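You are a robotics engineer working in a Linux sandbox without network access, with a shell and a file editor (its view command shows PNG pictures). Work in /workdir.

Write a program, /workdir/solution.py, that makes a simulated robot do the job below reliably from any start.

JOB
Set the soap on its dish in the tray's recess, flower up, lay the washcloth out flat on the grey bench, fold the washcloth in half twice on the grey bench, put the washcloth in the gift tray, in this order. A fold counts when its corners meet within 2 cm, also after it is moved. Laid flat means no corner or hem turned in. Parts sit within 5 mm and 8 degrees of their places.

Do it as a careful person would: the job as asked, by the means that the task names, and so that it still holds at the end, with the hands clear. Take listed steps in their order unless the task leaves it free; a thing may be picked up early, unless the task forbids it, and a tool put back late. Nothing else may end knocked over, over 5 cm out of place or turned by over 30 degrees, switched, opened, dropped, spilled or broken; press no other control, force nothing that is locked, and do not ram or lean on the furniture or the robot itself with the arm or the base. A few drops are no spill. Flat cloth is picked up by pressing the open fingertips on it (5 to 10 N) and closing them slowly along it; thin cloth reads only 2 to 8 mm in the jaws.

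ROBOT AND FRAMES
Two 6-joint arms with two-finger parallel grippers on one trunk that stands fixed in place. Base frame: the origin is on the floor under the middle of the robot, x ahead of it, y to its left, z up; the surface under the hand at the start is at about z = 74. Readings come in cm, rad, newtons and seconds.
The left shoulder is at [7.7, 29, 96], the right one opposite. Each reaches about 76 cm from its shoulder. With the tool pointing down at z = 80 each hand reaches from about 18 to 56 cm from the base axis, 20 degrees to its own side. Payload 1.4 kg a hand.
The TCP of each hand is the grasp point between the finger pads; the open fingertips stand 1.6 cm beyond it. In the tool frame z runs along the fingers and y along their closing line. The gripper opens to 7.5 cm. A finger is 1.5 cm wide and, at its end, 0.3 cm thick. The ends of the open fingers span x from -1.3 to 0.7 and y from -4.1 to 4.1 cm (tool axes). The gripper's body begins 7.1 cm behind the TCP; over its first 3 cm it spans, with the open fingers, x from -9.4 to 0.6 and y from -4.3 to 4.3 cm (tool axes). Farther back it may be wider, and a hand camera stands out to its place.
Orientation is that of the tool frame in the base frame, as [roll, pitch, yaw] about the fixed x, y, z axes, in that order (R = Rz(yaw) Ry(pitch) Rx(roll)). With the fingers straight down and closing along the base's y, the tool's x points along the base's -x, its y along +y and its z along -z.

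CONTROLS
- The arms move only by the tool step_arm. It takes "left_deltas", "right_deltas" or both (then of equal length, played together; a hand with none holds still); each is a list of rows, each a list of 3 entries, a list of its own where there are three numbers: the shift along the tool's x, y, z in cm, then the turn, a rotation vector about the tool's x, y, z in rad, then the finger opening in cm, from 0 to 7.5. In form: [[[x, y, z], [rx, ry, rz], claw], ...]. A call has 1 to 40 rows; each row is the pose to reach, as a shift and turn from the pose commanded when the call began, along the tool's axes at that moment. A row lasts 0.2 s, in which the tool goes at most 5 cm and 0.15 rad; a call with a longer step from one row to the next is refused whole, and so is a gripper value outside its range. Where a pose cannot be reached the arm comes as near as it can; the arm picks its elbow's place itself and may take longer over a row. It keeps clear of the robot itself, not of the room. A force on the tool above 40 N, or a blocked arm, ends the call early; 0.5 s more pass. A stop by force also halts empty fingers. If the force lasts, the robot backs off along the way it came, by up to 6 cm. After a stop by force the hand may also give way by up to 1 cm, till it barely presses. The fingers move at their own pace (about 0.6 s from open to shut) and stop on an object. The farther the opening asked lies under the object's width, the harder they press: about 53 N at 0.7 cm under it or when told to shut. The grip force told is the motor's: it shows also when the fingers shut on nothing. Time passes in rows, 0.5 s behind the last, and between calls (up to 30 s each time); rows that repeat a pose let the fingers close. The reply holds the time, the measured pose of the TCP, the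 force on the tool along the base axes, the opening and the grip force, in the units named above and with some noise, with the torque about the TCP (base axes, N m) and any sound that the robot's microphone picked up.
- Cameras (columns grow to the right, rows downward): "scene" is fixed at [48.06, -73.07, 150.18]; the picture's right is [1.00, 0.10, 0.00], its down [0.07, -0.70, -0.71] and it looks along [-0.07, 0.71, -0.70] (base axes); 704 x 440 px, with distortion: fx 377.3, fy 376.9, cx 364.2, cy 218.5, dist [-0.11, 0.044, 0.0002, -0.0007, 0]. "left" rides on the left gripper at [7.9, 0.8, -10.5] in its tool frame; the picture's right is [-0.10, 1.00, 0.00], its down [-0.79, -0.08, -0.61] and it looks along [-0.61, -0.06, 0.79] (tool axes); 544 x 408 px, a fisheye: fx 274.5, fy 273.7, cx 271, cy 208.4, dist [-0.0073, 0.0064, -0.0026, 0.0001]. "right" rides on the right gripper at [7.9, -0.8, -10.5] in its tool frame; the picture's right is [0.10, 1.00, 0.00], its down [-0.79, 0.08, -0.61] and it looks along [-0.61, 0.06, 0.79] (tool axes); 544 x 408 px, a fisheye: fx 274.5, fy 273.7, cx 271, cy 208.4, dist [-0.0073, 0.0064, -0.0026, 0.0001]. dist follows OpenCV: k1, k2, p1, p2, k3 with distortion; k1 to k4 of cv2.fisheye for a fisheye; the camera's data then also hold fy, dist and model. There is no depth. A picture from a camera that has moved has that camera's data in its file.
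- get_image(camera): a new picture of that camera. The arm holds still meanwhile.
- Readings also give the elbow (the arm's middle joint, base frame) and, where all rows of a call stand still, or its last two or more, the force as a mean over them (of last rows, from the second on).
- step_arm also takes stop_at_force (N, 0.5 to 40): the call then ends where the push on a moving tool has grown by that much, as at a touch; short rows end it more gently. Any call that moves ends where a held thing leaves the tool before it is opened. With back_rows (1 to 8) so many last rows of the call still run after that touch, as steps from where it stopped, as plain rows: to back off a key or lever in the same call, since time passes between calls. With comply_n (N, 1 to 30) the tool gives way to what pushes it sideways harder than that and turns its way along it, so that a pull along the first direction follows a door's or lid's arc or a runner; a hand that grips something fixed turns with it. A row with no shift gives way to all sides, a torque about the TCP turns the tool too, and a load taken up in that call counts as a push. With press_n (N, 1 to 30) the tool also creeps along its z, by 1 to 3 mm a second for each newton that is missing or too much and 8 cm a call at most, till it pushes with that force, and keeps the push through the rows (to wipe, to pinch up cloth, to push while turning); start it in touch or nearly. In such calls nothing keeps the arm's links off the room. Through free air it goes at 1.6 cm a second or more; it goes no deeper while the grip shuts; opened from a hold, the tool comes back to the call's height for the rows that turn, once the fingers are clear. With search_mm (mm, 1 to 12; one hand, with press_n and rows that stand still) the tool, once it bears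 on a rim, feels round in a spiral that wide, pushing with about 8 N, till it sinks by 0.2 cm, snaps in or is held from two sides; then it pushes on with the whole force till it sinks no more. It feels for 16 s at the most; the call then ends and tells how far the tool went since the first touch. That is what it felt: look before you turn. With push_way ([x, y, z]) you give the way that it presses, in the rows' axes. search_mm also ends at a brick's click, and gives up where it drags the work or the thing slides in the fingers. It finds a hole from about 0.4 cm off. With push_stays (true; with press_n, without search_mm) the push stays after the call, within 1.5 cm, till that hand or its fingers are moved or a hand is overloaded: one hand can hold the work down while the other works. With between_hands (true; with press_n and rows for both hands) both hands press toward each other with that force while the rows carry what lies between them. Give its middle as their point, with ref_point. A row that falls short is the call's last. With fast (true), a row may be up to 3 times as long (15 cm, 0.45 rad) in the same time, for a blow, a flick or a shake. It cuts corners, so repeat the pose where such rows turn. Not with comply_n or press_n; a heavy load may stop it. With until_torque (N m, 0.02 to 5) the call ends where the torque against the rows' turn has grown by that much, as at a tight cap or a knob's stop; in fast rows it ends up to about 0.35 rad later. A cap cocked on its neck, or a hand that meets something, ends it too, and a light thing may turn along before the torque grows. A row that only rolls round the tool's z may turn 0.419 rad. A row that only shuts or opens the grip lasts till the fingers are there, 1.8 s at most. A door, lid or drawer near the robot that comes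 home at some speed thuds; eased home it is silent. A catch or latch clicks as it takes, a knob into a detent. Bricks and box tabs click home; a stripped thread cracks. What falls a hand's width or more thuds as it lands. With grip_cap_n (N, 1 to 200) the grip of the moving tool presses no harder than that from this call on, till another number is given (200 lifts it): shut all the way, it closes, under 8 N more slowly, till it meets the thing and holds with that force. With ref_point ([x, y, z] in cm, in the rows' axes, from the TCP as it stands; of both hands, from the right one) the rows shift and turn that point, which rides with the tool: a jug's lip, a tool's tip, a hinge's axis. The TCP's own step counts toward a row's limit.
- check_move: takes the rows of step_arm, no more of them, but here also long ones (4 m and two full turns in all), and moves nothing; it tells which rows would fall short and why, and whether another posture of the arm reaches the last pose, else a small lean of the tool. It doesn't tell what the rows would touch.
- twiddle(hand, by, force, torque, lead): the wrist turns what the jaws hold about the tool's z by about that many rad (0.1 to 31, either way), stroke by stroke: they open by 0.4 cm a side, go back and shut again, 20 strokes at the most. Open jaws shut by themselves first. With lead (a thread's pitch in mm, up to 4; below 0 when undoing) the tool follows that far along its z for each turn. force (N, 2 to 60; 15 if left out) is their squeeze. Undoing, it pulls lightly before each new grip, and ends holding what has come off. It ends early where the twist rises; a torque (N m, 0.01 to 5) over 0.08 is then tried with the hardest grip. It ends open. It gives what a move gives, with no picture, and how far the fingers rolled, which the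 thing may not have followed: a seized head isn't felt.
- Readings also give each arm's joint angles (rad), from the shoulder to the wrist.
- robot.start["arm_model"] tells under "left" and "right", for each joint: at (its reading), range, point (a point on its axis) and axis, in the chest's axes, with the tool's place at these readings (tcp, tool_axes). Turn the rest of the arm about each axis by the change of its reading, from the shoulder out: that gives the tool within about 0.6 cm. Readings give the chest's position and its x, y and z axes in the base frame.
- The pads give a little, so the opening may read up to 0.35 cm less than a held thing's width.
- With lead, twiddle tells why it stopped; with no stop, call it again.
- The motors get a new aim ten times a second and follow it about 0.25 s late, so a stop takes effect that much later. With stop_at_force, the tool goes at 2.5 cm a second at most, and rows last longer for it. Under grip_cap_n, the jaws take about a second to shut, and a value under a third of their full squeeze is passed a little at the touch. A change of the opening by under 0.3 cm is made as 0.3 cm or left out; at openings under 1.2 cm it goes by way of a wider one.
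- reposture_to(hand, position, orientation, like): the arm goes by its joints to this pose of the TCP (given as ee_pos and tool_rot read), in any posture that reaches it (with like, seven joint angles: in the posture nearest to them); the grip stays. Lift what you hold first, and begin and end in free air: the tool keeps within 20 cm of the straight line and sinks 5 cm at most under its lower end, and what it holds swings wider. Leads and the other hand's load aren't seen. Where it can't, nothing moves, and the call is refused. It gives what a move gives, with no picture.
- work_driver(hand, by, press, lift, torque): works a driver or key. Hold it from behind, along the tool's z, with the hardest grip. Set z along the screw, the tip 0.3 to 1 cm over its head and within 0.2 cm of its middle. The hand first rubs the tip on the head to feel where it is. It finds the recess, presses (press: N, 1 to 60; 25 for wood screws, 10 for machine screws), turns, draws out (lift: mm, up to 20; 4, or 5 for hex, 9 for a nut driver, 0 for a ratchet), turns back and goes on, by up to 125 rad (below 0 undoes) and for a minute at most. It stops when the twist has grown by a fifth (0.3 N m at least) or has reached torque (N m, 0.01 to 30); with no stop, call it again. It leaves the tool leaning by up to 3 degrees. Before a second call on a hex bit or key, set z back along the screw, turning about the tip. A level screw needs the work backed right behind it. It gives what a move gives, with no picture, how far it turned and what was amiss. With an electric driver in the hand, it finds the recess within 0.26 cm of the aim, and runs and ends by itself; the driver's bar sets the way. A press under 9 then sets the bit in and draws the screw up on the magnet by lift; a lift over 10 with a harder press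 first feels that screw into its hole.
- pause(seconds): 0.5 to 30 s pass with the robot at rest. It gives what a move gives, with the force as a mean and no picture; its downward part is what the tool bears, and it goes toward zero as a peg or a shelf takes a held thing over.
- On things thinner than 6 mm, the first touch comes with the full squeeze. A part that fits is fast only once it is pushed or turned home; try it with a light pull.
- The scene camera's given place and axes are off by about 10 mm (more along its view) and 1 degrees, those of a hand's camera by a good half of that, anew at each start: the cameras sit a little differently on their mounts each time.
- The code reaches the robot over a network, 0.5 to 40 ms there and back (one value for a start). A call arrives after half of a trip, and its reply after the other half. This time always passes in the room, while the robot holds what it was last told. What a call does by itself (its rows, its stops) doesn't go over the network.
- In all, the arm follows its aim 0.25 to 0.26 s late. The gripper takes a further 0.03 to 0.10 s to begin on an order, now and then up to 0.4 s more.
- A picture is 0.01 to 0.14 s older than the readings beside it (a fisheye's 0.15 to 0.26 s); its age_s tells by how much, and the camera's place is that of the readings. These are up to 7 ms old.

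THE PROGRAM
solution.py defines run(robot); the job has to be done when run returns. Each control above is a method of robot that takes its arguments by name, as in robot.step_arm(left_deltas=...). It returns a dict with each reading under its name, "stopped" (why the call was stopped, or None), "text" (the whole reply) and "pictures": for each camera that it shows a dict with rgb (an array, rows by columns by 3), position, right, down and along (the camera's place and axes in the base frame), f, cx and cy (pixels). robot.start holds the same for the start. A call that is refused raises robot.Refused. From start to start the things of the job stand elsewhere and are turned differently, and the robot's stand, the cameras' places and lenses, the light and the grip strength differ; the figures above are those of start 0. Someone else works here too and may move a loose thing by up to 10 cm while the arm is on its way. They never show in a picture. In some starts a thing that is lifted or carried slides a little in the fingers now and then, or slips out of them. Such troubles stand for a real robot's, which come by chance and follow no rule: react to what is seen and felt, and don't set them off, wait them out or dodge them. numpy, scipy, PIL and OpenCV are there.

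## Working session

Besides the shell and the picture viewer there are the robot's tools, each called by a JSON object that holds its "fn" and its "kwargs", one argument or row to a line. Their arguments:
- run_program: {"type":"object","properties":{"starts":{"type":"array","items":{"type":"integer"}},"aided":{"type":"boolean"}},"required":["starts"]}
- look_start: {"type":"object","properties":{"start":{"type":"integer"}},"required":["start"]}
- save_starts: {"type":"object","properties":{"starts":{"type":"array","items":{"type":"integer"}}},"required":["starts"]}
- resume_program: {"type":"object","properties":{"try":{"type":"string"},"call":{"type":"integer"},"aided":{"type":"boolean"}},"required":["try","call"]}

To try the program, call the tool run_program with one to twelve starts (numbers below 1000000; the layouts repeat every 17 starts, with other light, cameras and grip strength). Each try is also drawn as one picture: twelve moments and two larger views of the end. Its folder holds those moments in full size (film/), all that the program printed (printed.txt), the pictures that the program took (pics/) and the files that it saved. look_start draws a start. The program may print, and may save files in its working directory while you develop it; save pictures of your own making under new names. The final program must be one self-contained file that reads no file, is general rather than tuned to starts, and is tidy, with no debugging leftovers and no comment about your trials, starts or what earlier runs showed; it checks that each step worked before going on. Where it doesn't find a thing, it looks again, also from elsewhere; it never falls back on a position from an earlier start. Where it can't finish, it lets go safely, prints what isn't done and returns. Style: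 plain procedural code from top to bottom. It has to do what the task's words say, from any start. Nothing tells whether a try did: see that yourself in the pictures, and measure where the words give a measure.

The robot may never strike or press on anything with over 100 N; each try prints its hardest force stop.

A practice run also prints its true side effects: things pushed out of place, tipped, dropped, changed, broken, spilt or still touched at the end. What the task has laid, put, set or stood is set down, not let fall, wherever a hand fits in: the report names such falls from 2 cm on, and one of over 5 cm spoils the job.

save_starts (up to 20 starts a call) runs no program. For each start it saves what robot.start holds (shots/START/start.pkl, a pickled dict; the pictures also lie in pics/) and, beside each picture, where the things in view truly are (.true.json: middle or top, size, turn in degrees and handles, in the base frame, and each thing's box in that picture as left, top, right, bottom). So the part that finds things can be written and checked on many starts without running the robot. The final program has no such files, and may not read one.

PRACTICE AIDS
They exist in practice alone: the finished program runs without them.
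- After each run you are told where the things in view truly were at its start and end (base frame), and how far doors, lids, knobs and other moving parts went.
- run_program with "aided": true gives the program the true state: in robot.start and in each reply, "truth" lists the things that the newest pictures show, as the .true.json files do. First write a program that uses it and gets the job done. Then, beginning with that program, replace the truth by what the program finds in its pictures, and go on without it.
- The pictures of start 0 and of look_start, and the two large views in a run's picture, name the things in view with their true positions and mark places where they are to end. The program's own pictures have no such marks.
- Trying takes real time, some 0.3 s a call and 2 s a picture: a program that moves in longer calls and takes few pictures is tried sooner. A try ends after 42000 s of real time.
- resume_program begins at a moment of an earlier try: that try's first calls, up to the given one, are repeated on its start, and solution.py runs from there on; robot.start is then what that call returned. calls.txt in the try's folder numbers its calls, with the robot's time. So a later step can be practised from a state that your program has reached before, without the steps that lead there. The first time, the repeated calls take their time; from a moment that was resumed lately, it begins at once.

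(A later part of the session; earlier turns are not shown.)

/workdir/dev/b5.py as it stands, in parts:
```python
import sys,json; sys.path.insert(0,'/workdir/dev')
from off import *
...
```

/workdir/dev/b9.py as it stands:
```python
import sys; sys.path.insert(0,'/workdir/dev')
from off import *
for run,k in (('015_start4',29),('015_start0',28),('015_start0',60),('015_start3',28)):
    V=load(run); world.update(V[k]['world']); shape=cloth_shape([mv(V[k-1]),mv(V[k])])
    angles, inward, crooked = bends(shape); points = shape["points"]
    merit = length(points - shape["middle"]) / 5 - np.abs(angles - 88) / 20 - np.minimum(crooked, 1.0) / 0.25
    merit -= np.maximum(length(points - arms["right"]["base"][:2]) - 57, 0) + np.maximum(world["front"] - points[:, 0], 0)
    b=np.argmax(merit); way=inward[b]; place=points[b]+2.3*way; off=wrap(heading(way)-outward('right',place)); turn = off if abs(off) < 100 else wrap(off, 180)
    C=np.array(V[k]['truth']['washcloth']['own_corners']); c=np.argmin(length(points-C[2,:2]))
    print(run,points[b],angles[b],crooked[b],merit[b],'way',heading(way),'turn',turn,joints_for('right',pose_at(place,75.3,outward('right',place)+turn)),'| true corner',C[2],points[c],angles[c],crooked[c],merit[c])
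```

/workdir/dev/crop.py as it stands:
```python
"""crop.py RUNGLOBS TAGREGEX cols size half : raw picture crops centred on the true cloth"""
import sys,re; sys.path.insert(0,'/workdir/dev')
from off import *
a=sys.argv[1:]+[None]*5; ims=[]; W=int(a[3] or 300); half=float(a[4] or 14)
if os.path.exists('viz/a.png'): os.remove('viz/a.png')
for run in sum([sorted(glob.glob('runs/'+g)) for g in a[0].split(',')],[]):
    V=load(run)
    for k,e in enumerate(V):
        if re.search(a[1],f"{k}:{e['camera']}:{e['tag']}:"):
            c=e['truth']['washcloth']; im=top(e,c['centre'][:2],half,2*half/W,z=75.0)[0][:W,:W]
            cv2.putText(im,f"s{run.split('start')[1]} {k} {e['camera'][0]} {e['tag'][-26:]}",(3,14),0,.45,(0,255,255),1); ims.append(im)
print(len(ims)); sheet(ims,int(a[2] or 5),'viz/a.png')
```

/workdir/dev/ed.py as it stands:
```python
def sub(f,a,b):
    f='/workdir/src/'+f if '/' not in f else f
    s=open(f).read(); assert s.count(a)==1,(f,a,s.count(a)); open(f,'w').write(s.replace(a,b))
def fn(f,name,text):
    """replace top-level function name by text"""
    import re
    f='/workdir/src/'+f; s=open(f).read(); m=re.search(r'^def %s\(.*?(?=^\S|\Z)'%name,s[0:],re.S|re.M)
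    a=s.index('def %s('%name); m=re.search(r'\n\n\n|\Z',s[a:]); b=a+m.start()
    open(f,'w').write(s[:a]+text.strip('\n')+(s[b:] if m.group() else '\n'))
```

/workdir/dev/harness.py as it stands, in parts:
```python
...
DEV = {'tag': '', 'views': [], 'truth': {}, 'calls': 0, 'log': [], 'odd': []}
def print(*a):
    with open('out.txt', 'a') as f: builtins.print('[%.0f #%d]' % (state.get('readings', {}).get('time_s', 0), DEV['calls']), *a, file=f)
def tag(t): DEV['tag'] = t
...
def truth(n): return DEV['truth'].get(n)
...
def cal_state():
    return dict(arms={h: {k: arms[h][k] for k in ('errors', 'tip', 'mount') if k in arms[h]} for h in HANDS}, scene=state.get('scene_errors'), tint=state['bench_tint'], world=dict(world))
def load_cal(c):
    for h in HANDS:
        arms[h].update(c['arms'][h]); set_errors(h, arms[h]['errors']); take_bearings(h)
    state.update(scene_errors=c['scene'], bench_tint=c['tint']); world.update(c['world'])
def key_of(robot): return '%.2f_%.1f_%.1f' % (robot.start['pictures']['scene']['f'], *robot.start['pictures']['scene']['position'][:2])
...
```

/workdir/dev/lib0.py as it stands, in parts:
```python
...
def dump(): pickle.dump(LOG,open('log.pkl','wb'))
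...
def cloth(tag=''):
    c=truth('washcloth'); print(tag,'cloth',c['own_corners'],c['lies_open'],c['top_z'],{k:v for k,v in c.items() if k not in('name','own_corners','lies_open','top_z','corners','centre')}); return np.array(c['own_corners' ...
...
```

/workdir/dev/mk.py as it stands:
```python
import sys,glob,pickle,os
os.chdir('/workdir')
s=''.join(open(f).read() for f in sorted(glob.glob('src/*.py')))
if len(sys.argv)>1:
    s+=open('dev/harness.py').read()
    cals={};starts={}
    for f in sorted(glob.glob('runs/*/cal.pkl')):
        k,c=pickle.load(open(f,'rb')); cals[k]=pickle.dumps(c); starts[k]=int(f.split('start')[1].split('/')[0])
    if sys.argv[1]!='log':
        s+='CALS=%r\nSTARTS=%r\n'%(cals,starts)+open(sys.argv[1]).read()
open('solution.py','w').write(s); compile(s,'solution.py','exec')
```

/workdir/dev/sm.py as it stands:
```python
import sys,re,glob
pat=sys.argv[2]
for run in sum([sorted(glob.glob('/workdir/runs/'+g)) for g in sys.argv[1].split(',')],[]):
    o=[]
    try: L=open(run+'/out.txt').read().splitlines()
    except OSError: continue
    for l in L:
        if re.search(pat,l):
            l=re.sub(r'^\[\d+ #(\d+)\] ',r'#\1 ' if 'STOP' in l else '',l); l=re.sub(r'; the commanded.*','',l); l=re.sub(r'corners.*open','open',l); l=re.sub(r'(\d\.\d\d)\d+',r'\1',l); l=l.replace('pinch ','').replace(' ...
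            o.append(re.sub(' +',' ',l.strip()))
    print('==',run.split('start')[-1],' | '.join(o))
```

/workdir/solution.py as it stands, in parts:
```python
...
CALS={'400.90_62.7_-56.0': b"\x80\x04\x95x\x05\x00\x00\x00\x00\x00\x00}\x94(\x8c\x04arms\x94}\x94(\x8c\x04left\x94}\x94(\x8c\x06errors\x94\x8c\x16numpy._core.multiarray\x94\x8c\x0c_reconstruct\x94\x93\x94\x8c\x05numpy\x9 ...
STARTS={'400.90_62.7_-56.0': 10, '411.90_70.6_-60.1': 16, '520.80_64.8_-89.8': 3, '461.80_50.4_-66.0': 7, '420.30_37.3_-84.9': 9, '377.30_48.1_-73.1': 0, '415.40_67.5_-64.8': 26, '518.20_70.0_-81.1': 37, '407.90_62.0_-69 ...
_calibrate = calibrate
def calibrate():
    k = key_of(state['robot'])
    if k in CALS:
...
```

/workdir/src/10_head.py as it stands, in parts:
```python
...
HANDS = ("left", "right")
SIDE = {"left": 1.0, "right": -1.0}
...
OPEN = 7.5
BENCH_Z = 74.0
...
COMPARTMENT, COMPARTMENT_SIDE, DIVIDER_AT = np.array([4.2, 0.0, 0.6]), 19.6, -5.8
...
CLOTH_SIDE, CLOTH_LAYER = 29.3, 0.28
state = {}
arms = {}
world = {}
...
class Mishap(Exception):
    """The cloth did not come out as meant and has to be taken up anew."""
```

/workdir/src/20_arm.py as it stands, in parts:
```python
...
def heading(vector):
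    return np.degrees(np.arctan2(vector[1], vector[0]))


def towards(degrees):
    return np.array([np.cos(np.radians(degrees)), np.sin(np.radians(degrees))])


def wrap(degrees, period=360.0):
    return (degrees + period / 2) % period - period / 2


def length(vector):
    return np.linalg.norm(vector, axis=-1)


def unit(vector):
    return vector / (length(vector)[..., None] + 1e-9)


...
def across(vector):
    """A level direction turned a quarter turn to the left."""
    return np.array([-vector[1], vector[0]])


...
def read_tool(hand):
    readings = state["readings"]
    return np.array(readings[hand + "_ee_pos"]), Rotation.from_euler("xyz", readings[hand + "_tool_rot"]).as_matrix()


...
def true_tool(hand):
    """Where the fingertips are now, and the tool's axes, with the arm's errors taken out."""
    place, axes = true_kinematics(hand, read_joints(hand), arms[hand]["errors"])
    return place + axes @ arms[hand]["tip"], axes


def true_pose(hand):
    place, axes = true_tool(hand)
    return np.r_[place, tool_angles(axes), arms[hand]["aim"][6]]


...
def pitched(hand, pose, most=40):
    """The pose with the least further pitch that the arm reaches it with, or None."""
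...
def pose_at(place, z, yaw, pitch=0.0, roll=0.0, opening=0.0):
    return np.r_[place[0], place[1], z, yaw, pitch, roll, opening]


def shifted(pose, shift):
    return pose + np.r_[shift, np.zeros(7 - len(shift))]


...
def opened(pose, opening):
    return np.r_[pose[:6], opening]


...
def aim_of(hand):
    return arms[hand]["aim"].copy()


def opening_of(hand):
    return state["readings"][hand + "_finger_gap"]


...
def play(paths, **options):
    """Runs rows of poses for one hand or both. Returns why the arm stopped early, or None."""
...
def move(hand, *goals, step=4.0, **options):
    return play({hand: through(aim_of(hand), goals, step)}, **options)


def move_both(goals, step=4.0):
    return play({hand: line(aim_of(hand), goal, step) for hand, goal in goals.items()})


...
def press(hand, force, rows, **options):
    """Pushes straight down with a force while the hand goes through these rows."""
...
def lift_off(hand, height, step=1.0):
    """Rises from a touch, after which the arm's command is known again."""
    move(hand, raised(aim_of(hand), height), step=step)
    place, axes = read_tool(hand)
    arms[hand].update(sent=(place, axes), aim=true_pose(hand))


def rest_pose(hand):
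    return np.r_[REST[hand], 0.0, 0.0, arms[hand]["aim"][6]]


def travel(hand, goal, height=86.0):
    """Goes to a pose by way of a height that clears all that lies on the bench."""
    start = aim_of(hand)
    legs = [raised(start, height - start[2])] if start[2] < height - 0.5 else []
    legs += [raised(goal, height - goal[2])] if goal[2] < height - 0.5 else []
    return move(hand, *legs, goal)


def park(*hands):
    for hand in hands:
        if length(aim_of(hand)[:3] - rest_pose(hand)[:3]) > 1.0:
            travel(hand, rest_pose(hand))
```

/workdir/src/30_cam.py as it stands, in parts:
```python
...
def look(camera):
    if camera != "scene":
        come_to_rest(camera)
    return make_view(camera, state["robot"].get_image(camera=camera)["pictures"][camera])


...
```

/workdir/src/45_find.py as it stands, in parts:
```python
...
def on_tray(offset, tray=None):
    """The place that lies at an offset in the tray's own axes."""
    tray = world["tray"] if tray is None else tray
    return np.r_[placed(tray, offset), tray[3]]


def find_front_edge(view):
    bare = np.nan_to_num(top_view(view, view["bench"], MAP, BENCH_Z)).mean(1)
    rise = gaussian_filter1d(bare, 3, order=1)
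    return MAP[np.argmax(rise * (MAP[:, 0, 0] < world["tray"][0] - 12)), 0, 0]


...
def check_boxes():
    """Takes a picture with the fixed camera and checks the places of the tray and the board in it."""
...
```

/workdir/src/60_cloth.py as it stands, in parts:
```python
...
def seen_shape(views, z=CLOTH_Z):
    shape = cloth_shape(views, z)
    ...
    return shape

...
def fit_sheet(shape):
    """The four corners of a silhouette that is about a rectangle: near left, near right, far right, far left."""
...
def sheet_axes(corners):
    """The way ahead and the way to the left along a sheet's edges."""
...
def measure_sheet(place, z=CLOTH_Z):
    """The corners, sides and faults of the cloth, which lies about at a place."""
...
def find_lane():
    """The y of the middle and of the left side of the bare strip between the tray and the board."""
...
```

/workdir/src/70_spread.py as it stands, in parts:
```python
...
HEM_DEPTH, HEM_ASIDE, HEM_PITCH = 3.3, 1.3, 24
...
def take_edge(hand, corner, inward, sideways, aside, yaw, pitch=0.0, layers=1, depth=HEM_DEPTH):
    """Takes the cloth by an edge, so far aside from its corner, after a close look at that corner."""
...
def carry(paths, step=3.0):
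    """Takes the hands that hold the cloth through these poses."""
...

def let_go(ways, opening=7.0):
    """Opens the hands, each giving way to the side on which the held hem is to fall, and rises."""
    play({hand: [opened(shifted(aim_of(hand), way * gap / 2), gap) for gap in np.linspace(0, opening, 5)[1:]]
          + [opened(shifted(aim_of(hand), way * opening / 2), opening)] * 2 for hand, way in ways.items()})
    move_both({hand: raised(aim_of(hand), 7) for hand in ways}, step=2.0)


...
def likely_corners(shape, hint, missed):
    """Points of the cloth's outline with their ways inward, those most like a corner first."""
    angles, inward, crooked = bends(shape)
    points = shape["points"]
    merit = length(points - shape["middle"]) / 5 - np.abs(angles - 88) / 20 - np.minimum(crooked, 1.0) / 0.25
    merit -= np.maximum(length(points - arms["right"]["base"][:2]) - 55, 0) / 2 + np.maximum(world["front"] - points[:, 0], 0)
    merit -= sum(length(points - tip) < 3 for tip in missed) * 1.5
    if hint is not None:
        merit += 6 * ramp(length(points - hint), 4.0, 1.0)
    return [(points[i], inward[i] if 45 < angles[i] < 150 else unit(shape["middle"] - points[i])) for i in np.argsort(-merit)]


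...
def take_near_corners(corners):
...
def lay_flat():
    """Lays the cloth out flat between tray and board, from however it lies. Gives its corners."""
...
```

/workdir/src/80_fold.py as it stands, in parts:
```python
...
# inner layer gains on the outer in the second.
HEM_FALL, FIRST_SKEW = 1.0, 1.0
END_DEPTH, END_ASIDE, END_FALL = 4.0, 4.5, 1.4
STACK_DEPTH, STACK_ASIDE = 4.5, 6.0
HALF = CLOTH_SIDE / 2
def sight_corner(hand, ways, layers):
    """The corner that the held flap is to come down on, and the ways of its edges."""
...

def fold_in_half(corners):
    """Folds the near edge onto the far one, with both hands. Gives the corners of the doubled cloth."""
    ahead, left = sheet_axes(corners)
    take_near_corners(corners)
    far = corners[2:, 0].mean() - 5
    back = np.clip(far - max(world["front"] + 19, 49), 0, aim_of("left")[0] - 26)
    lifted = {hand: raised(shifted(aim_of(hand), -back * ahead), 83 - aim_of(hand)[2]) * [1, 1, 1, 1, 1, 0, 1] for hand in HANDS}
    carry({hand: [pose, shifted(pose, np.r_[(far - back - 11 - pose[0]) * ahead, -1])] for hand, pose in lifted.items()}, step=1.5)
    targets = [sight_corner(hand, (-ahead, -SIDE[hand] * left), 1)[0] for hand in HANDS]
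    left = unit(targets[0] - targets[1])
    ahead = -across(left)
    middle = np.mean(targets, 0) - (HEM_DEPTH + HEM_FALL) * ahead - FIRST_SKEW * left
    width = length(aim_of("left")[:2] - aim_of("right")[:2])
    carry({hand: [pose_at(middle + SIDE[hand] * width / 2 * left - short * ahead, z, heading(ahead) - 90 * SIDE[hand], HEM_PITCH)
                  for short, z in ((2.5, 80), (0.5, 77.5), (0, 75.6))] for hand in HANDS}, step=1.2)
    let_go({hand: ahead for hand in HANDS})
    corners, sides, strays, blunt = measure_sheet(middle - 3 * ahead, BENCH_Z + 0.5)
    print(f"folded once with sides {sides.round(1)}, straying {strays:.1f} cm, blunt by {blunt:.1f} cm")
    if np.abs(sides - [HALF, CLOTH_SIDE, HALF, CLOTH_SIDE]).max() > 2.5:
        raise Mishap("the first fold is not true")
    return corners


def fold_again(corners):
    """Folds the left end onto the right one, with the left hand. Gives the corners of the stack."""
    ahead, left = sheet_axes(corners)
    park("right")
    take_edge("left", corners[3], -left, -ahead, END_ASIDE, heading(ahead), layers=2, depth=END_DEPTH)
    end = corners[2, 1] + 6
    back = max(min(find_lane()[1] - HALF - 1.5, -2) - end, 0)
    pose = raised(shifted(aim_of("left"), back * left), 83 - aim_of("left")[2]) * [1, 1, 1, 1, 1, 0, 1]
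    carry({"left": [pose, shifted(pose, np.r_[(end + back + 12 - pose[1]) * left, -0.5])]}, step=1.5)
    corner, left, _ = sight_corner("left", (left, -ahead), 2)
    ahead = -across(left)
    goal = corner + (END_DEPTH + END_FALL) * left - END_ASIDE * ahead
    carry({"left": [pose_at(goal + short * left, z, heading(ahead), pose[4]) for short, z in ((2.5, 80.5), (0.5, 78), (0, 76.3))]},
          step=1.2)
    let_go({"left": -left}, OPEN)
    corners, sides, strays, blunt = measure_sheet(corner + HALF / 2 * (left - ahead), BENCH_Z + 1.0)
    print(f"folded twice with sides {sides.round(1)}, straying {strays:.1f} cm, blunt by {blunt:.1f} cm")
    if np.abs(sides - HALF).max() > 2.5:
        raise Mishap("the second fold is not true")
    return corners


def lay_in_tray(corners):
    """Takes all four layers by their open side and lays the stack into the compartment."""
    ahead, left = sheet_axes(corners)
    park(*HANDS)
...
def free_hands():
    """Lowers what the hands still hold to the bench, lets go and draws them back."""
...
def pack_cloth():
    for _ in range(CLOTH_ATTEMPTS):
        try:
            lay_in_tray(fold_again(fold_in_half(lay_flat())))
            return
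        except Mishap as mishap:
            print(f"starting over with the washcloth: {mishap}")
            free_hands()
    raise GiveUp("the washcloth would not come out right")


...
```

```bash
cd /workdir && python3 dev/sm.py '015_start5,015_start7,015_start8,015_start9,015_start11' 'TRUE cloth|folded|laid' | sed 's/ | /\n   /g' | cut -c1-220; python3 dev/crop.py '015_start7,015_start8,015_start9' 'fold_again>measure_sheet|right:lay_in_tray:' 4 380 13
```

```text
== 5 TRUE cloth [[61.5, 15.4, 74.3], [32.2, 14.1, 74.3], [33.0, -14.8, 74.5], [58.6, -11.5, 74.3]] open 0.98 top 75.7 gaps [25.8 27.1 28.9 29.3 36.8 41.5]
   laid out with sides [29.5 28.8 26.8 29.5], straying 2.7 cm, blunt by 0.4 cm
   TRUE cloth [[61.6, 15.3, 74.4], [32.0, 14.5, 74.3], [32.4, -14.7, 74.3], [61.9, -14.6, 74.3]] open 1.0 top 75.0 gaps [29.2 29.5 29.6 29.9 41.7 41.9]
   laid out with sides [30. 29.5 29.6 29.9], straying 0.6 cm, blunt by 0.5 cm
   TRUE cloth [[50.8, 15.4, 74.4], [51.0, 14.1, 76.0], [50.9, -15.2, 75.8], [51.4, -14.4, 74.3]] open 0.52 top 76.4 gaps [ 1.8 2.1 28.6 29.3 29.8 30.6]
   folded once with sides [14.9 30.1 14.8 31.1], straying 0.7 cm, blunt by 1.2 cm
   TRUE cloth [[52.8, -3.4, 76.5], [53.4, -4.1, 75.7], [53.6, -5.4, 75.0], [53.9, -4.5, 74.3]] open 0.27 top 79.7 gaps [1.2 1.2 1.5 1.5 2.6 2.7]
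   folded twice with sides [16.4 15.6 14.8 16. ], straying 0.6 cm, blunt by 0.9 cm
   laid in with sides [15.7 16.8 13.4 17.1], straying 0.4 cm, blunt by 0.6 cm
   TRUE cloth [[56.8, -37.3, 77.2], [57.6, -37.8, 76.2], [57.4, -40.6, 74.9], [58.4, -38.6, 74.9]] open 0.28 top 80.5 gaps [1.4 1.7 2.2 3.1 3.1 4.1]
== 7 TRUE cloth [[56.5, 22.6, 74.3], [27.2, 21.5, 74.4], [28.2, -6.6, 76.1], [56.8, -7.3, 74.3]] open 0.98 top 76.1 gaps [28.2 28.7 29.3 29.9 40.7 41.3]
   laid out with sides [29.5 28.1 27.7 30. ], straying 0.7 cm, blunt by 0.6 cm
   TRUE cloth [[56.6, 21.7, 74.3], [27.0, 21.4, 74.5], [27.0, -7.2, 74.9], [55.9, -8.1, 74.3]] open 0.99 top 75.1 gaps [28.6 28.9 29.6 29.8 41.3 41.4]
   laid out with sides [29.8 28.9 29. 30.1], straying 0.7 cm, blunt by 0.5 cm
   TRUE cloth [[51.4, 22.4, 74.3], [51.1, 20.7, 75.6], [51.1, -7.6, 75.5], [51.2, -7.4, 74.3]] open 0.51 top 76.1 gaps [ 1.2 2.2 28.1 28.3 29.8 30. ]
   folded once with sides [14.8 30.2 15.1 30.2], straying 0.4 cm, blunt by 0.5 cm
   TRUE cloth [[51.7, -4.5, 76.9], [51.5, -5.2, 75.9], [51.6, -6.9, 75.3], [51.7, -6.6, 74.3]] open 0.28 top 77.7 gaps [1. 1.2 1.8 2.1 2.9 3.3]
   folded twice with sides [16.1 16. 15.1 15.9], straying 0.4 cm, blunt by 0.7 cm
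   laid in with sides [16.2 12.2 14.7 16.3], straying 2.8 cm, blunt by 0.8 cm
   TRUE cloth [[52.1, -28.6, 77.3], [51.5, -29.0, 76.5], [51.2, -31.5, 75.3], [50.9, -30.6, 74.9]] open 0.26 top 78.9 gaps [1. 1.1 2.3 2.8 3.3 3.6]
== 8 TRUE cloth [[62.1, 4.5, 74.3], [32.8, 3.9, 74.3], [33.3, -24.3, 76.2], [62.0, -25.3, 74.3]] open 0.97 top 76.2 gaps [28.3 28.8 29.3 29.8 40.8 41.3]
   laid out with sides [29.4 27.9 28.3 30.1], straying 0.7 cm, blunt by 0.4 cm
   TRUE cloth [[60.9, 4.1, 74.3], [31.5, 3.5, 74.5], [32.0, -24.8, 76.3], [60.5, -25.8, 74.3]] open 0.97 top 76.3 gaps [28.4 28.6 29.4 29.9 40.9 41.2]
   laid out with sides [29.3 28.1 28.1 29.9], straying 0.8 cm, blunt by 0.4 cm
   TRUE cloth [[52.6, 3.4, 74.3], [54.0, 0.7, 75.4], [51.9, -27.2, 74.8], [51.5, -26.4, 74.3]] open 0.51 top 76.7 gaps [ 1. 3.2 27.2 28. 29.8 30.6]
   folded once with sides [12.8 29.6 15.2 30.5], straying 2.1 cm, blunt by 0.9 cm
   TRUE cloth [[56.7, -12.7, 76.6], [57.9, -12.5, 74.4], [54.5, -15.6, 74.7], [54.3, -14.4, 74.3]] open 0.29 top 77.5 gaps [1.3 2.5 3.7 4.1 4.1 4.6]
   folded twice with sides [15.9 14.3 17.3 13.4], straying 2.5 cm, blunt by 0.8 cm
   TRUE cloth [[61.3, -25.7, 74.3], [32.2, -24.9, 75.0], [32.8, 3.7, 75.2], [62.0, 4.0, 74.4]] open 0.99 top 75.2 gaps [28.6 29.1 29.2 29.7 41. 41.5]
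   laid out with sides [29.4 29. 29.3 30.3], straying 0.6 cm, blunt by 0.5 cm
   TRUE cloth [[61.5, -25.3, 74.3], [31.9, -24.6, 74.4], [32.7, 4.5, 74.8], [62.1, 4.4, 74.4]] open 1.0 top 74.9 gaps [29.1 29.4 29.6 29.7 41.4 41.9]
   laid out with sides [29.6 29.7 29.8 30.2], straying 0.5 cm, blunt by 0.5 cm
   TRUE cloth [[50.4, -25.6, 74.3], [49.3, -26.2, 75.4], [52.1, 2.6, 75.1], [52.0, 3.9, 74.4]] open 0.52 top 76.2 gaps [ 1.5 1.7 28.3 28.9 29.5 30.2]
   folded once with sides [14.7 30.1 14.8 30.8], straying 0.5 cm, blunt by 0.7 cm
   TRUE cloth [[53.8, -13.1, 74.3], [52.8, -13.8, 75.1], [54.0, -11.6, 75.6], [53.5, -11.1, 77.1]] open 0.28 top 78.3 gaps [1.5 1.7 2. 2.6 3.4 3.5]
   folded twice with sides [16.1 15.5 14.4 16.5], straying 0.9 cm, blunt by 0.7 cm
   laid in with sides [16.9 16.3 15.3 12.8], straying 2.4 cm, blunt by 0.7 cm
   TRUE cloth [[65.4, -43.7, 74.9], [65.4, -42.5, 75.5], [65.3, -39.7, 75.9], [65.4, -39.7, 77.4]] open 0.27 top 79.1 gaps [1.3 1.5 2.8 3.4 4.1 4.7]
== 9 TRUE cloth [[51.9, 8.7, 74.3], [28.2, 10.0, 74.6], [28.1, -19.0, 74.7], [53.8, -16.9, 74.3]] open 0.87 top 76.9 gaps [23.7 25.7 25.8 29. 36.5 37.1]
   laid out with sides [29.9 29.3 27.2 22.6], straying 2.8 cm, blunt by 0.6 cm
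   TRUE cloth [[56.8, 10.1, 74.3], [27.3, 9.3, 74.4], [27.3, -19.4, 74.4], [56.6, -19.7, 74.3]] open 1.0 top 75.0 gaps [28.7 29.3 29.5 29.8 41.2 41.7]
   laid out with sides [29.9 29.3 29.3 29.9], straying 0.6 cm, blunt by 0.6 cm
   TRUE cloth [[51.6, 9.8, 74.3], [51.8, 8.0, 75.5], [49.9, -21.1, 76.0], [51.1, -20.0, 74.3]] open 0.52 top 76.3 gaps [ 2.2 2.4 28. 29.2 29.8 31. ]
   folded once with sides [14.7 30.3 14.6 31.3], straying 0.7 cm, blunt by 1.0 cm
   TRUE cloth [[55.5, -3.7, 77.0], [56.3, -4.5, 75.7], [55.9, -6.0, 74.9], [56.7, -4.7, 74.3]] open 0.27 top 78.0 gaps [1.5 1.6 1.7 1.7 3.1 3.1]
   folded twice with sides [16.4 15.5 14.8 16.1], straying 0.6 cm, blunt by 0.9 cm
   laid in with sides [16.1 16.9 11.6 14.7], straying 2.4 cm, blunt by 0.7 cm
   starting over with the washcloth: the folded washcloth does not lie neatly in the tray
   TRUE cloth [[27.1, 9.3, 74.3], [54.9, 8.3, 74.3], [57.5, -18.6, 74.4], [28.6, -19.5, 74.3]] open 0.98 top 75.4 gaps [27. 27.8 28.8 28.9 38.3 41.3]
   laid out with sides [30. 28.9 29.3 27.6], straying 1.9 cm, blunt by 0.3 cm
   TRUE cloth [[27.1, 9.7, 74.3], [56.8, 10.1, 74.3], [56.9, -19.8, 74.4], [27.3, -19.6, 74.3]] open 1.0 top 74.7 gaps [29.3 29.6 29.7 29.9 41.9 41.9]
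   laid out with sides [29.9 29.8 29.7 29.9], straying 0.6 cm, blunt by 0.5 cm
   TRUE cloth [[51.8, 8.0, 75.6], [51.3, 9.8, 74.3], [51.3, -19.9, 74.4], [49.8, -21.1, 75.7]] open 0.53 top 76.8 gaps [ 2.3 2.3 27.9 29.2 29.7 31. ]
   folded once with sides [15. 30.4 14.6 31.3], straying 1.0 cm, blunt by 1.5 cm
   TRUE cloth [[53.3, -4.4, 75.8], [52.4, -3.9, 77.2], [54.4, -5.3, 74.4], [53.1, -6.5, 75.4]] open 0.28 top 78.8 gaps [1.7 2. 2. 2.1 3.2 3.7]
   folded twice with sides [15.9 16.1 14.6 16.4], straying 0.5 cm, blunt by 0.8 cm
   laid in with sides [16.2 17. 10.2 15.8], straying 2.2 cm, blunt by 0.6 cm
   starting over with the washcloth: the folded washcloth does not lie neatly in the tray
   not done: washcloth laid flat, folded twice and in the tray
== 11 TRUE cloth [[57.0, 3.9, 74.3], [27.7, 2.5, 74.3], [28.6, -26.4, 74.7], [57.8, -25.8, 74.3]] open 0.99 top 75.0 gaps [28.9 29.2 29.3 29.7 41.3 41.5]
   laid out with sides [29.5 28.7 29.1 29.9], straying 0.7 cm, blunt by 0.5 cm
   TRUE cloth [[56.1, 4.0, 74.3], [26.7, 2.9, 74.4], [27.4, -26.3, 74.4], [56.7, -25.8, 74.3]] open 0.99 top 75.0 gaps [29.2 29.3 29.4 29.8 41.5 41.7]
   laid out with sides [29.5 29.3 29.5 30. ], straying 0.6 cm, blunt by 0.5 cm
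   TRUE cloth [[51.7, 3.4, 74.3], [52.6, 1.8, 75.6], [50.7, -27.5, 75.9], [51.7, -26.3, 74.3]] open 0.52 top 76.6 gaps [ 2.2 2.2 28.1 29.4 29.7 31. ]
   folded once with sides [14.8 29.8 14.7 31.1], straying 1.1 cm, blunt by 1.5 cm
   TRUE cloth [[54.1, -13.6, 76.8], [55.8, -14.2, 75.9], [56.1, -16.3, 75.4], [56.7, -15.0, 74.3]] open 0.29 top 78.2 gaps [1.8 2. 2. 2.2 3.6 3.9]
   folded twice with sides [15.7 16.3 14.6 16.1], straying 0.4 cm, blunt by 0.6 cm
   laid in with sides [16.1 17. 13.5 14.9], straying 1.3 cm, blunt by 0.6 cm
   TRUE cloth [[56.7, -43.7, 77.8], [58.3, -43.8, 77.0], [59.0, -45.5, 75.5], [59.0, -45.7, 74.9]] open 0.27 top 78.8 gaps [0.6 1.8 2.4 2.9 3.7 4.2]
14
```

View /workdir/viz/a.png

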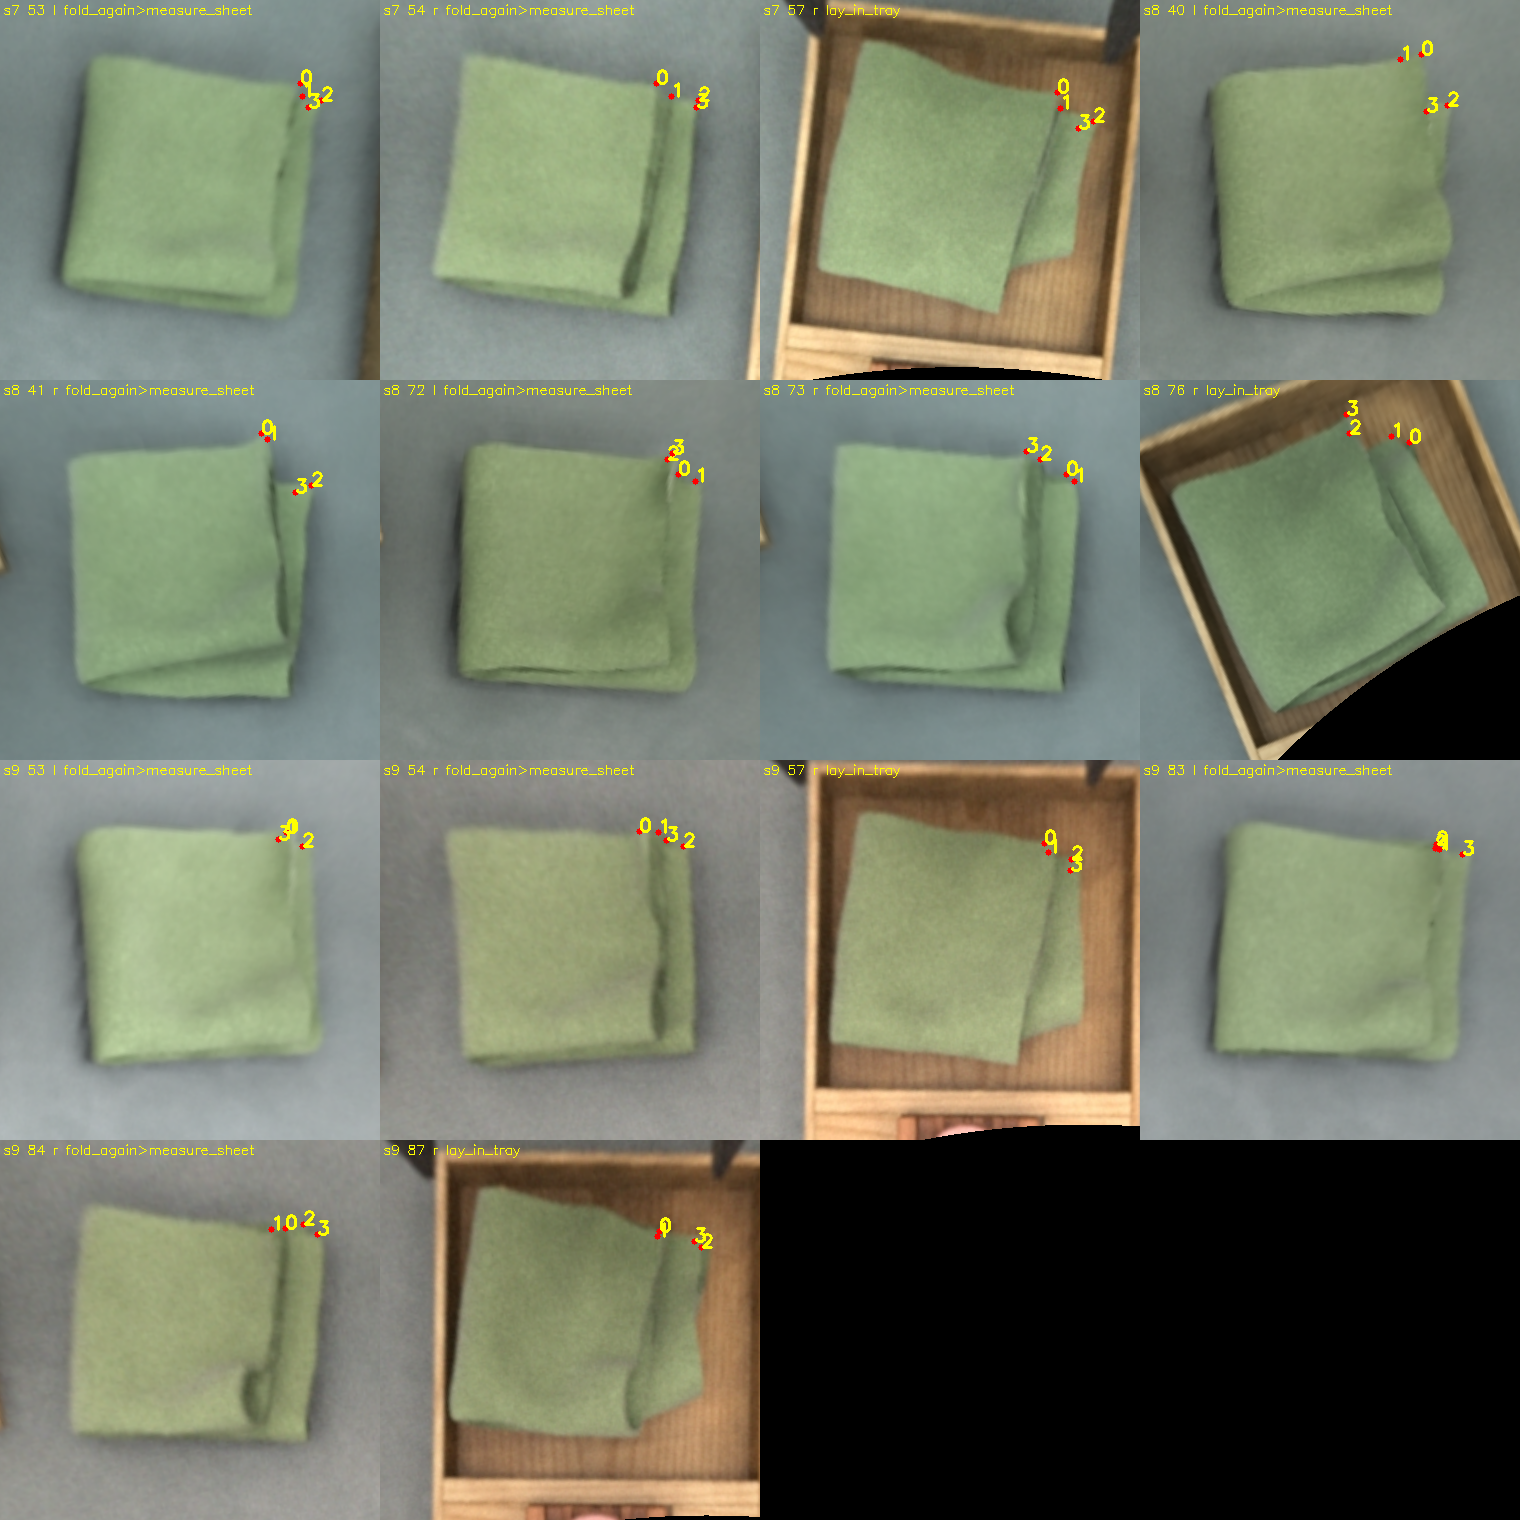

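```bash
cd /workdir
python3 dev/b9.py; nproc; python3 -c "import mujoco" 2>&1 | tail -1; tail -5 runs/015_start7/calls.txt; ls runs/015_start7
```

```text
015_start4 [44.15 -9.95] 82.50004319828588 0.3829889614287937 0.8718938742532427 way 55.76151926038072 turn 26.663450195787505 [0.56 1.1  1.   1.03 0.03 0.47] | true corner [ 44.1 -10.1  74.3] [44.15 -9.95] 82.50004319828588 0.3829889614287937 0.8718938742532427
015_start0 [ 49.05 -19.26] 91.323508089096 0.35017917967129863 1.0389972666847176 way 51.471483179032965 turn 35.730760039919545 [ 0.34  1.23  0.74  1.23 -0.01  0.57] | true corner [ 49.  -19.7  75.2] [ 49.28 -19.41] 89.83316823015386 0.4178654172850073 0.853494863626622
015_start0 [ 40.03 -18.02] 98.12834807663876 0.27071939709893733 1.6493236066673593 way 30.584057054023642 turn 10.530465521598643 [ 0.37  0.89  1.42  0.9  -0.01  0.17] | true corner [48.4 -0.9 75.8] [54.16  0.5 ] 198.86072146134777 0.10606156172918224 -4.394683534491661
015_start3 [42.14  5.26] 88.89066472593859 0.40656311565007636 0.8514982034164567 way -87.18077812612046 turn 50.54488320474647 [ 0.83  1.32  0.54  1.28 -0.01  0.81] | true corner [ 39.1 -19.   75.8] [ 39.2  -18.97] 97.6119963554859 0.5555647197292362 -0.17746939451005295
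2
273 431.5 s step_arm
274 432.6 s pause
275 432.6 s get_image
276 433.8 s step_arm
277 436.5 s step_arm
calls.txt
film
film.png
log.pkl
out.txt
pics
printed.txt
solution.py
```

```bash
cd /workdir && cat > /tmp/e.py <<'E'
import sys; sys.path.insert(0,'/workdir/dev')
from ed import *
sub('70_spread.py','''    merit = length(points - shape["middle"]) / 5 - np.abs(angles - 88) / 20 - np.minimum(crooked, 1.0) / 0.25
    merit -= np.maximum(length(points - arms["right"]["base"][:2]) - 55, 0) / 2 + np.maximum(world["front"] - points[:, 0], 0)
''','''    reach = length(points - arms["right"]["base"][:2])
    merit = length(points - shape["middle"]) / 5 - np.abs(angles - 88) / 20 - np.minimum(crooked, 1.0) / 0.3
    merit -= reach / 12 + np.maximum(reach - 55, 0) / 2 + np.maximum(world["front"] - points[:, 0], 0)
''')
sub('70_spread.py','''def let_go(ways''','''def arrive(goals):
    """Works off what the joints' friction has left of the way to these poses."""
    misses = {hand: goal[:3] - true_tool(hand)[0] for hand, goal in goals.items()}
    if 0.15 < max(length(miss) for miss in misses.values()) < 2.5:
        move_both({hand: shifted(aim_of(hand), 0.8 * miss) for hand, miss in misses.items()})


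def let_go(ways''')
sub('80_fold.py','HEM_FALL, FIRST_SKEW = 1.0, 1.0\nEND_DEPTH, END_ASIDE, END_FALL = 4.0, 4.5, 1.4','HEM_FALL, FIRST_SKEW = 1.0, 0.7\nEND_DEPTH, END_ASIDE, END_FALL = 4.0, 5.5, -0.1')
fn('80_fold.py','fold_in_half','''
def fold_in_half(corners):
    """Folds the near edge onto the far one, with both hands. Gives the corners of the doubled cloth."""
    ahead, left = sheet_axes(corners)
    take_near_corners(corners)
    far = corners[2:, 0].mean() - 5
    back = np.clip(far - max(world["front"] + 19, 49), 0, aim_of("left")[0] - 26)
    lifted = {hand: pose_at(aim_of(hand)[:2] - back * ahead, 83, *aim_of(hand)[3:5]) for hand in HANDS}
    carry({hand: [pose, shifted(pose, np.r_[(far - back - 11 - pose[0]) * ahead, -1])] for hand, pose in lifted.items()}, step=1.5)
    targets = [sight_corner(hand, (-ahead, -SIDE[hand] * left), 1)[0] for hand in HANDS]
    left = unit(targets[0] - targets[1])
    ahead = -across(left)
    middle = np.mean(targets, 0) - (HEM_DEPTH + HEM_FALL) * ahead - FIRST_SKEW * left
    width = length(aim_of("left")[:2] - aim_of("right")[:2])
    paths = {hand: [pose_at(middle + SIDE[hand] * width / 2 * left - short * ahead, z, heading(ahead) - 90 * SIDE[hand], HEM_PITCH)
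                    for short, z in ((2.5, 80), (0.5, 77.5), (0, 75.6))] for hand in HANDS}
    carry(paths, step=1.2)
    arrive({hand: path[-1] for hand, path in paths.items()})
    let_go({hand: ahead for hand in HANDS})
    corners, sides, strays, blunt = measure_sheet(middle - 3 * ahead, BENCH_Z + 0.5)
    print(f"folded once with sides {sides.round(1)}, straying {strays:.1f} cm, blunt by {blunt:.1f} cm")
    if np.abs(sides - [HALF, CLOTH_SIDE, HALF, CLOTH_SIDE]).max() > 1.8:
        raise Mishap("the first fold is not true")
    return corners
''')
fn('80_fold.py','fold_again','''
def fold_again(corners):
    """Folds the left end onto the right one, with the left hand. Gives the corners of the stack."""
    ahead, left = sheet_axes(corners)
    park("right")
    end = corners[2, 1] + 6
    back = max(min(find_lane()[1] - HALF - 1.5, -2) - end, 0)
    last = pitched("left", pose_at(corners[2] + (6 + back + END_DEPTH - 2) * left - (END_ASIDE - 1) * ahead, 76, heading(ahead)))
    pitch = 30 if last is None else last[4]
    take_edge("left", corners[3], -left, -ahead, END_ASIDE, heading(ahead), pitch, layers=2, depth=END_DEPTH)
    pose = pose_at(aim_of("left")[:2] + back * left, 83, *aim_of("left")[3:5])
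    carry({"left": [pose, shifted(pose, np.r_[(end + back + 12 - pose[1]) * left, -0.5])]}, step=1.5)
    corner, left, _ = sight_corner("left", (left, -ahead), 2)
    ahead = -across(left)
    goal = corner + (END_DEPTH + END_FALL) * left - END_ASIDE * ahead
    path = [pose_at(goal + short * left, z, heading(ahead), pose[4]) for short, z in ((2.5, 80.5), (0.5, 78), (0, 76.3))]
    carry({"left": path}, step=1.2)
    arrive({"left": path[-1]})
    let_go({"left": -left}, OPEN)
    corners, sides, strays, blunt = measure_sheet(corner + HALF / 2 * (left - ahead), BENCH_Z + 1.0)
    print(f"folded twice with sides {sides.round(1)}, straying {strays:.1f} cm, blunt by {blunt:.1f} cm")
    if np.abs(sides - HALF).max() > 2.5:
        raise Mishap("the second fold is not true")
    return corners
''')
E
python3 /tmp/e.py && cat > dev/d4.py <<'E'
exec(open('/dev/null').read()) if False else None
_calibrate = calibrate
def calibrate():
    k = key_of(state['robot'])
    if k in CALS:
        load_cal(pickle.loads(CALS[k])); move_both({h: opened(rest_pose(h), OPEN) for h in HANDS})
        world['tray'][3] = wrap(world['tray'][3], 180); world['front'] = find_front_edge(look('scene'))
    else:
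        _calibrate(); pickle.dump((k, cal_state()), open('cal.pkl', 'wb'))
RNG = None
def own(): return np.array(truth('washcloth')['own_corners'])
def rel(ahead):
    C = own()[DEV['order']]; return np.c_[(C[1:, :2] - C[0, :2]) @ np.c_[ahead, across(ahead)], C[1:, 2] - C[0, 2]]
def spread_xy():
    C = own()[:, :2]; return length(C[:, None] - C).max()
def pictures(name, z=0.0, yaw0=0.0):
    c = own()[:, :2].mean(0); views = []
    for i, (yaw, pitch, off, h) in enumerate(((0, 25, -1, 81), (-45, 20, -1, 81), (0, 0, 1, 88), (90, 0, 5, 83), (90, 25, 0, 81))):
        try:
            pose = pose_at(c + off * towards(yaw0 + yaw), h + z, yaw0 + yaw, pitch, opening=OPEN)
            (travel if i == 0 else move)('right', pose)
            tag(f'{name}_p{i}'); views.append(look('right'))
        except GiveUp as e: print('pic', i, e)
    return views
_let_go = let_go
def let_go(ways, opening=7.0):
    if DEV['stack'] and DEV['stack'][-1] in ('fold_again', 'fold_in_half'):
        for h in ways:
            tag('before_release'); look(h); print('release', h, true_pose(h))
    _let_go(ways, opening)
def put(last, inward, mode):
    if 'press' in mode:
        press('right', 8, [aim_of('right')] * 8)
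    roll = np.radians(last[5])
    if last[5] > 20:
        start = aim_of('right'); up = np.r_[-inward * np.sin(roll), np.cos(roll)]; side = np.r_[inward * np.cos(roll), np.sin(roll)]
        rows = [opened(shifted(start, side * g / 2), g) for g in (1.5, 2.5, 3.2, 3.2, 3.2)]
        rows += [shifted(rows[-1], np.r_[-inward * d, 0.25 * d]) for d in (0.8, 1.6, 2.4, 3.2)]
        play({'right': rows}); move('right', shifted(aim_of('right'), up * 6), step=1.5); lift_off('right', 2, step=2)
    else:
        _let_go({'right': -inward}, 5.2)
def transport(corners, n, tray=False):
    ahead, left = sheet_axes(corners)
    aside, depth = RNG.choice([3.5, 6.0, 8.0]), RNG.choice([3.5, 4.5, 5.5])
    mode = RNG.choice(['plain', 'press', 'press', 'roll', 'rollpress']); drag = RNG.choice([0, 3])
    if tray: aside, depth, mode, drag = 7.0, 4.5, 'press', 3
    before = rel(ahead)
    middle = on_tray(COMPARTMENT) if tray else np.r_[max(world['front'] + 14, 42), find_lane()[0] + 1, BENCH_Z, RNG.uniform(-8, 8)]
    tl = across(towards(middle[3]))
    over = middle[:2] + (HALF / 2 - aside) * towards(middle[3])
    roll = 40 if 'roll' in mode else 8
    last = pitched('right', pose_at(over - (HALF / 2 - depth - 0.3) * tl, middle[2] + 2.0, middle[3], roll=roll))
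    take_edge('right', corners[2], left, -ahead, aside, heading(ahead), last[4], layers=4, depth=depth)
    gap = opening_of('right'); pose = aim_of('right'); r = 15.5 - depth
    path = [shifted(pose, np.r_[2 * left, 5]), pose_at(pose[:2] + 5 * left, 90 + 4 * tray, pose[3], pose[4])]
    path += [pose_at(last[:2] + (r + drag) * tl, z, middle[3], last[4]) for z in (90 + 4 * tray, middle[2] + r + 1.5)]
    carry({'right': path}, step=1.8)
    if n == 0: tag('hang'); look('right'); look('scene')
    arc = [pose_at(last[:2] + (r + drag) * (1 - np.sin(a)) * tl, last[2] + (r - 1) * np.cos(a), middle[3], last[4], roll * np.sin(a)) for a in np.radians([20, 40, 60, 75, 90])]
    carry({'right': arc}, step=1.5)
    if n == 0: tag('down'); look('right'); look('scene')
    put(last, tl, mode)
    views = pictures(f't{n}' + 'tray' * tray, 3.0 * tray, middle[3]) if (n < 2 or tray) else []
    if not tray:
        travel('right', pose_at(middle[:2] - [2, 0], 97, 0, opening=OPEN)); tag(f'after{n}'); shape = seen_shape([look('right')], BENCH_Z + 1.2); corners = fit_sheet(shape)
        new = sheet_axes(corners)[0]
    else: new = towards(middle[3])
    print('TRANSPORT', n, tray, aside, depth, mode, drag, 'pitch', last[4], 'gap', gap, 'before', before.round(1).tolist(), 'after', rel(new).round(1).tolist(), 'spread', round(spread_xy(), 1))
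    return corners
def smooth(corners):
    c = own()[:, :2].mean(0); ahead, left = sheet_axes(corners); before = rel(ahead)
    pose = pitched('right', pose_at(c - 2.2 * ahead + 2.2 * left, 78, heading(ahead) + 45, opening=2.5))
    travel('right', pose); press('right', 8, [aim_of('right')] * 15); lift_off('right', 6); tag('smoothed'); look('right')
    print('SMOOTH before', before.round(1).tolist(), 'after', rel(ahead).round(1).tolist())
def pack_cloth():
    global RNG
    RNG = np.random.default_rng(int(state['robot'].start['pictures']['scene']['f'] * 100)); count = 0
    for attempt in range(3):
        try:
            corners = fold_again(fold_in_half(lay_flat()))
            DEV['order'] = np.argsort(own()[:, 2])
            print('FOLDED', rel(sheet_axes(corners)[0]).round(1).tolist(), 'spread', round(spread_xy(), 1))
            park('left'); pictures('fold2')
            for n in range(6):
                if spread_xy() > 4.5: break
                if n == 5 or state['readings']['time_s'] > 800:
                    break
                corners = transport(corners, n); count += 1
                if n == 1: smooth(corners)
            if count >= 3 or state['readings']['time_s'] > 650:
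                check_boxes(); transport(corners, 9, True); return
            world['corner'] = own()[:, :2].mean(0)
        except Mishap as mishap:
            print(f"starting over with the washcloth: {mishap}")
            free_hands()
        if state['readings']['time_s'] > 700: return
E
sed -i 1d dev/d4.py && python3 dev/mk.py dev/d4.py
```

```text
(no output)
```

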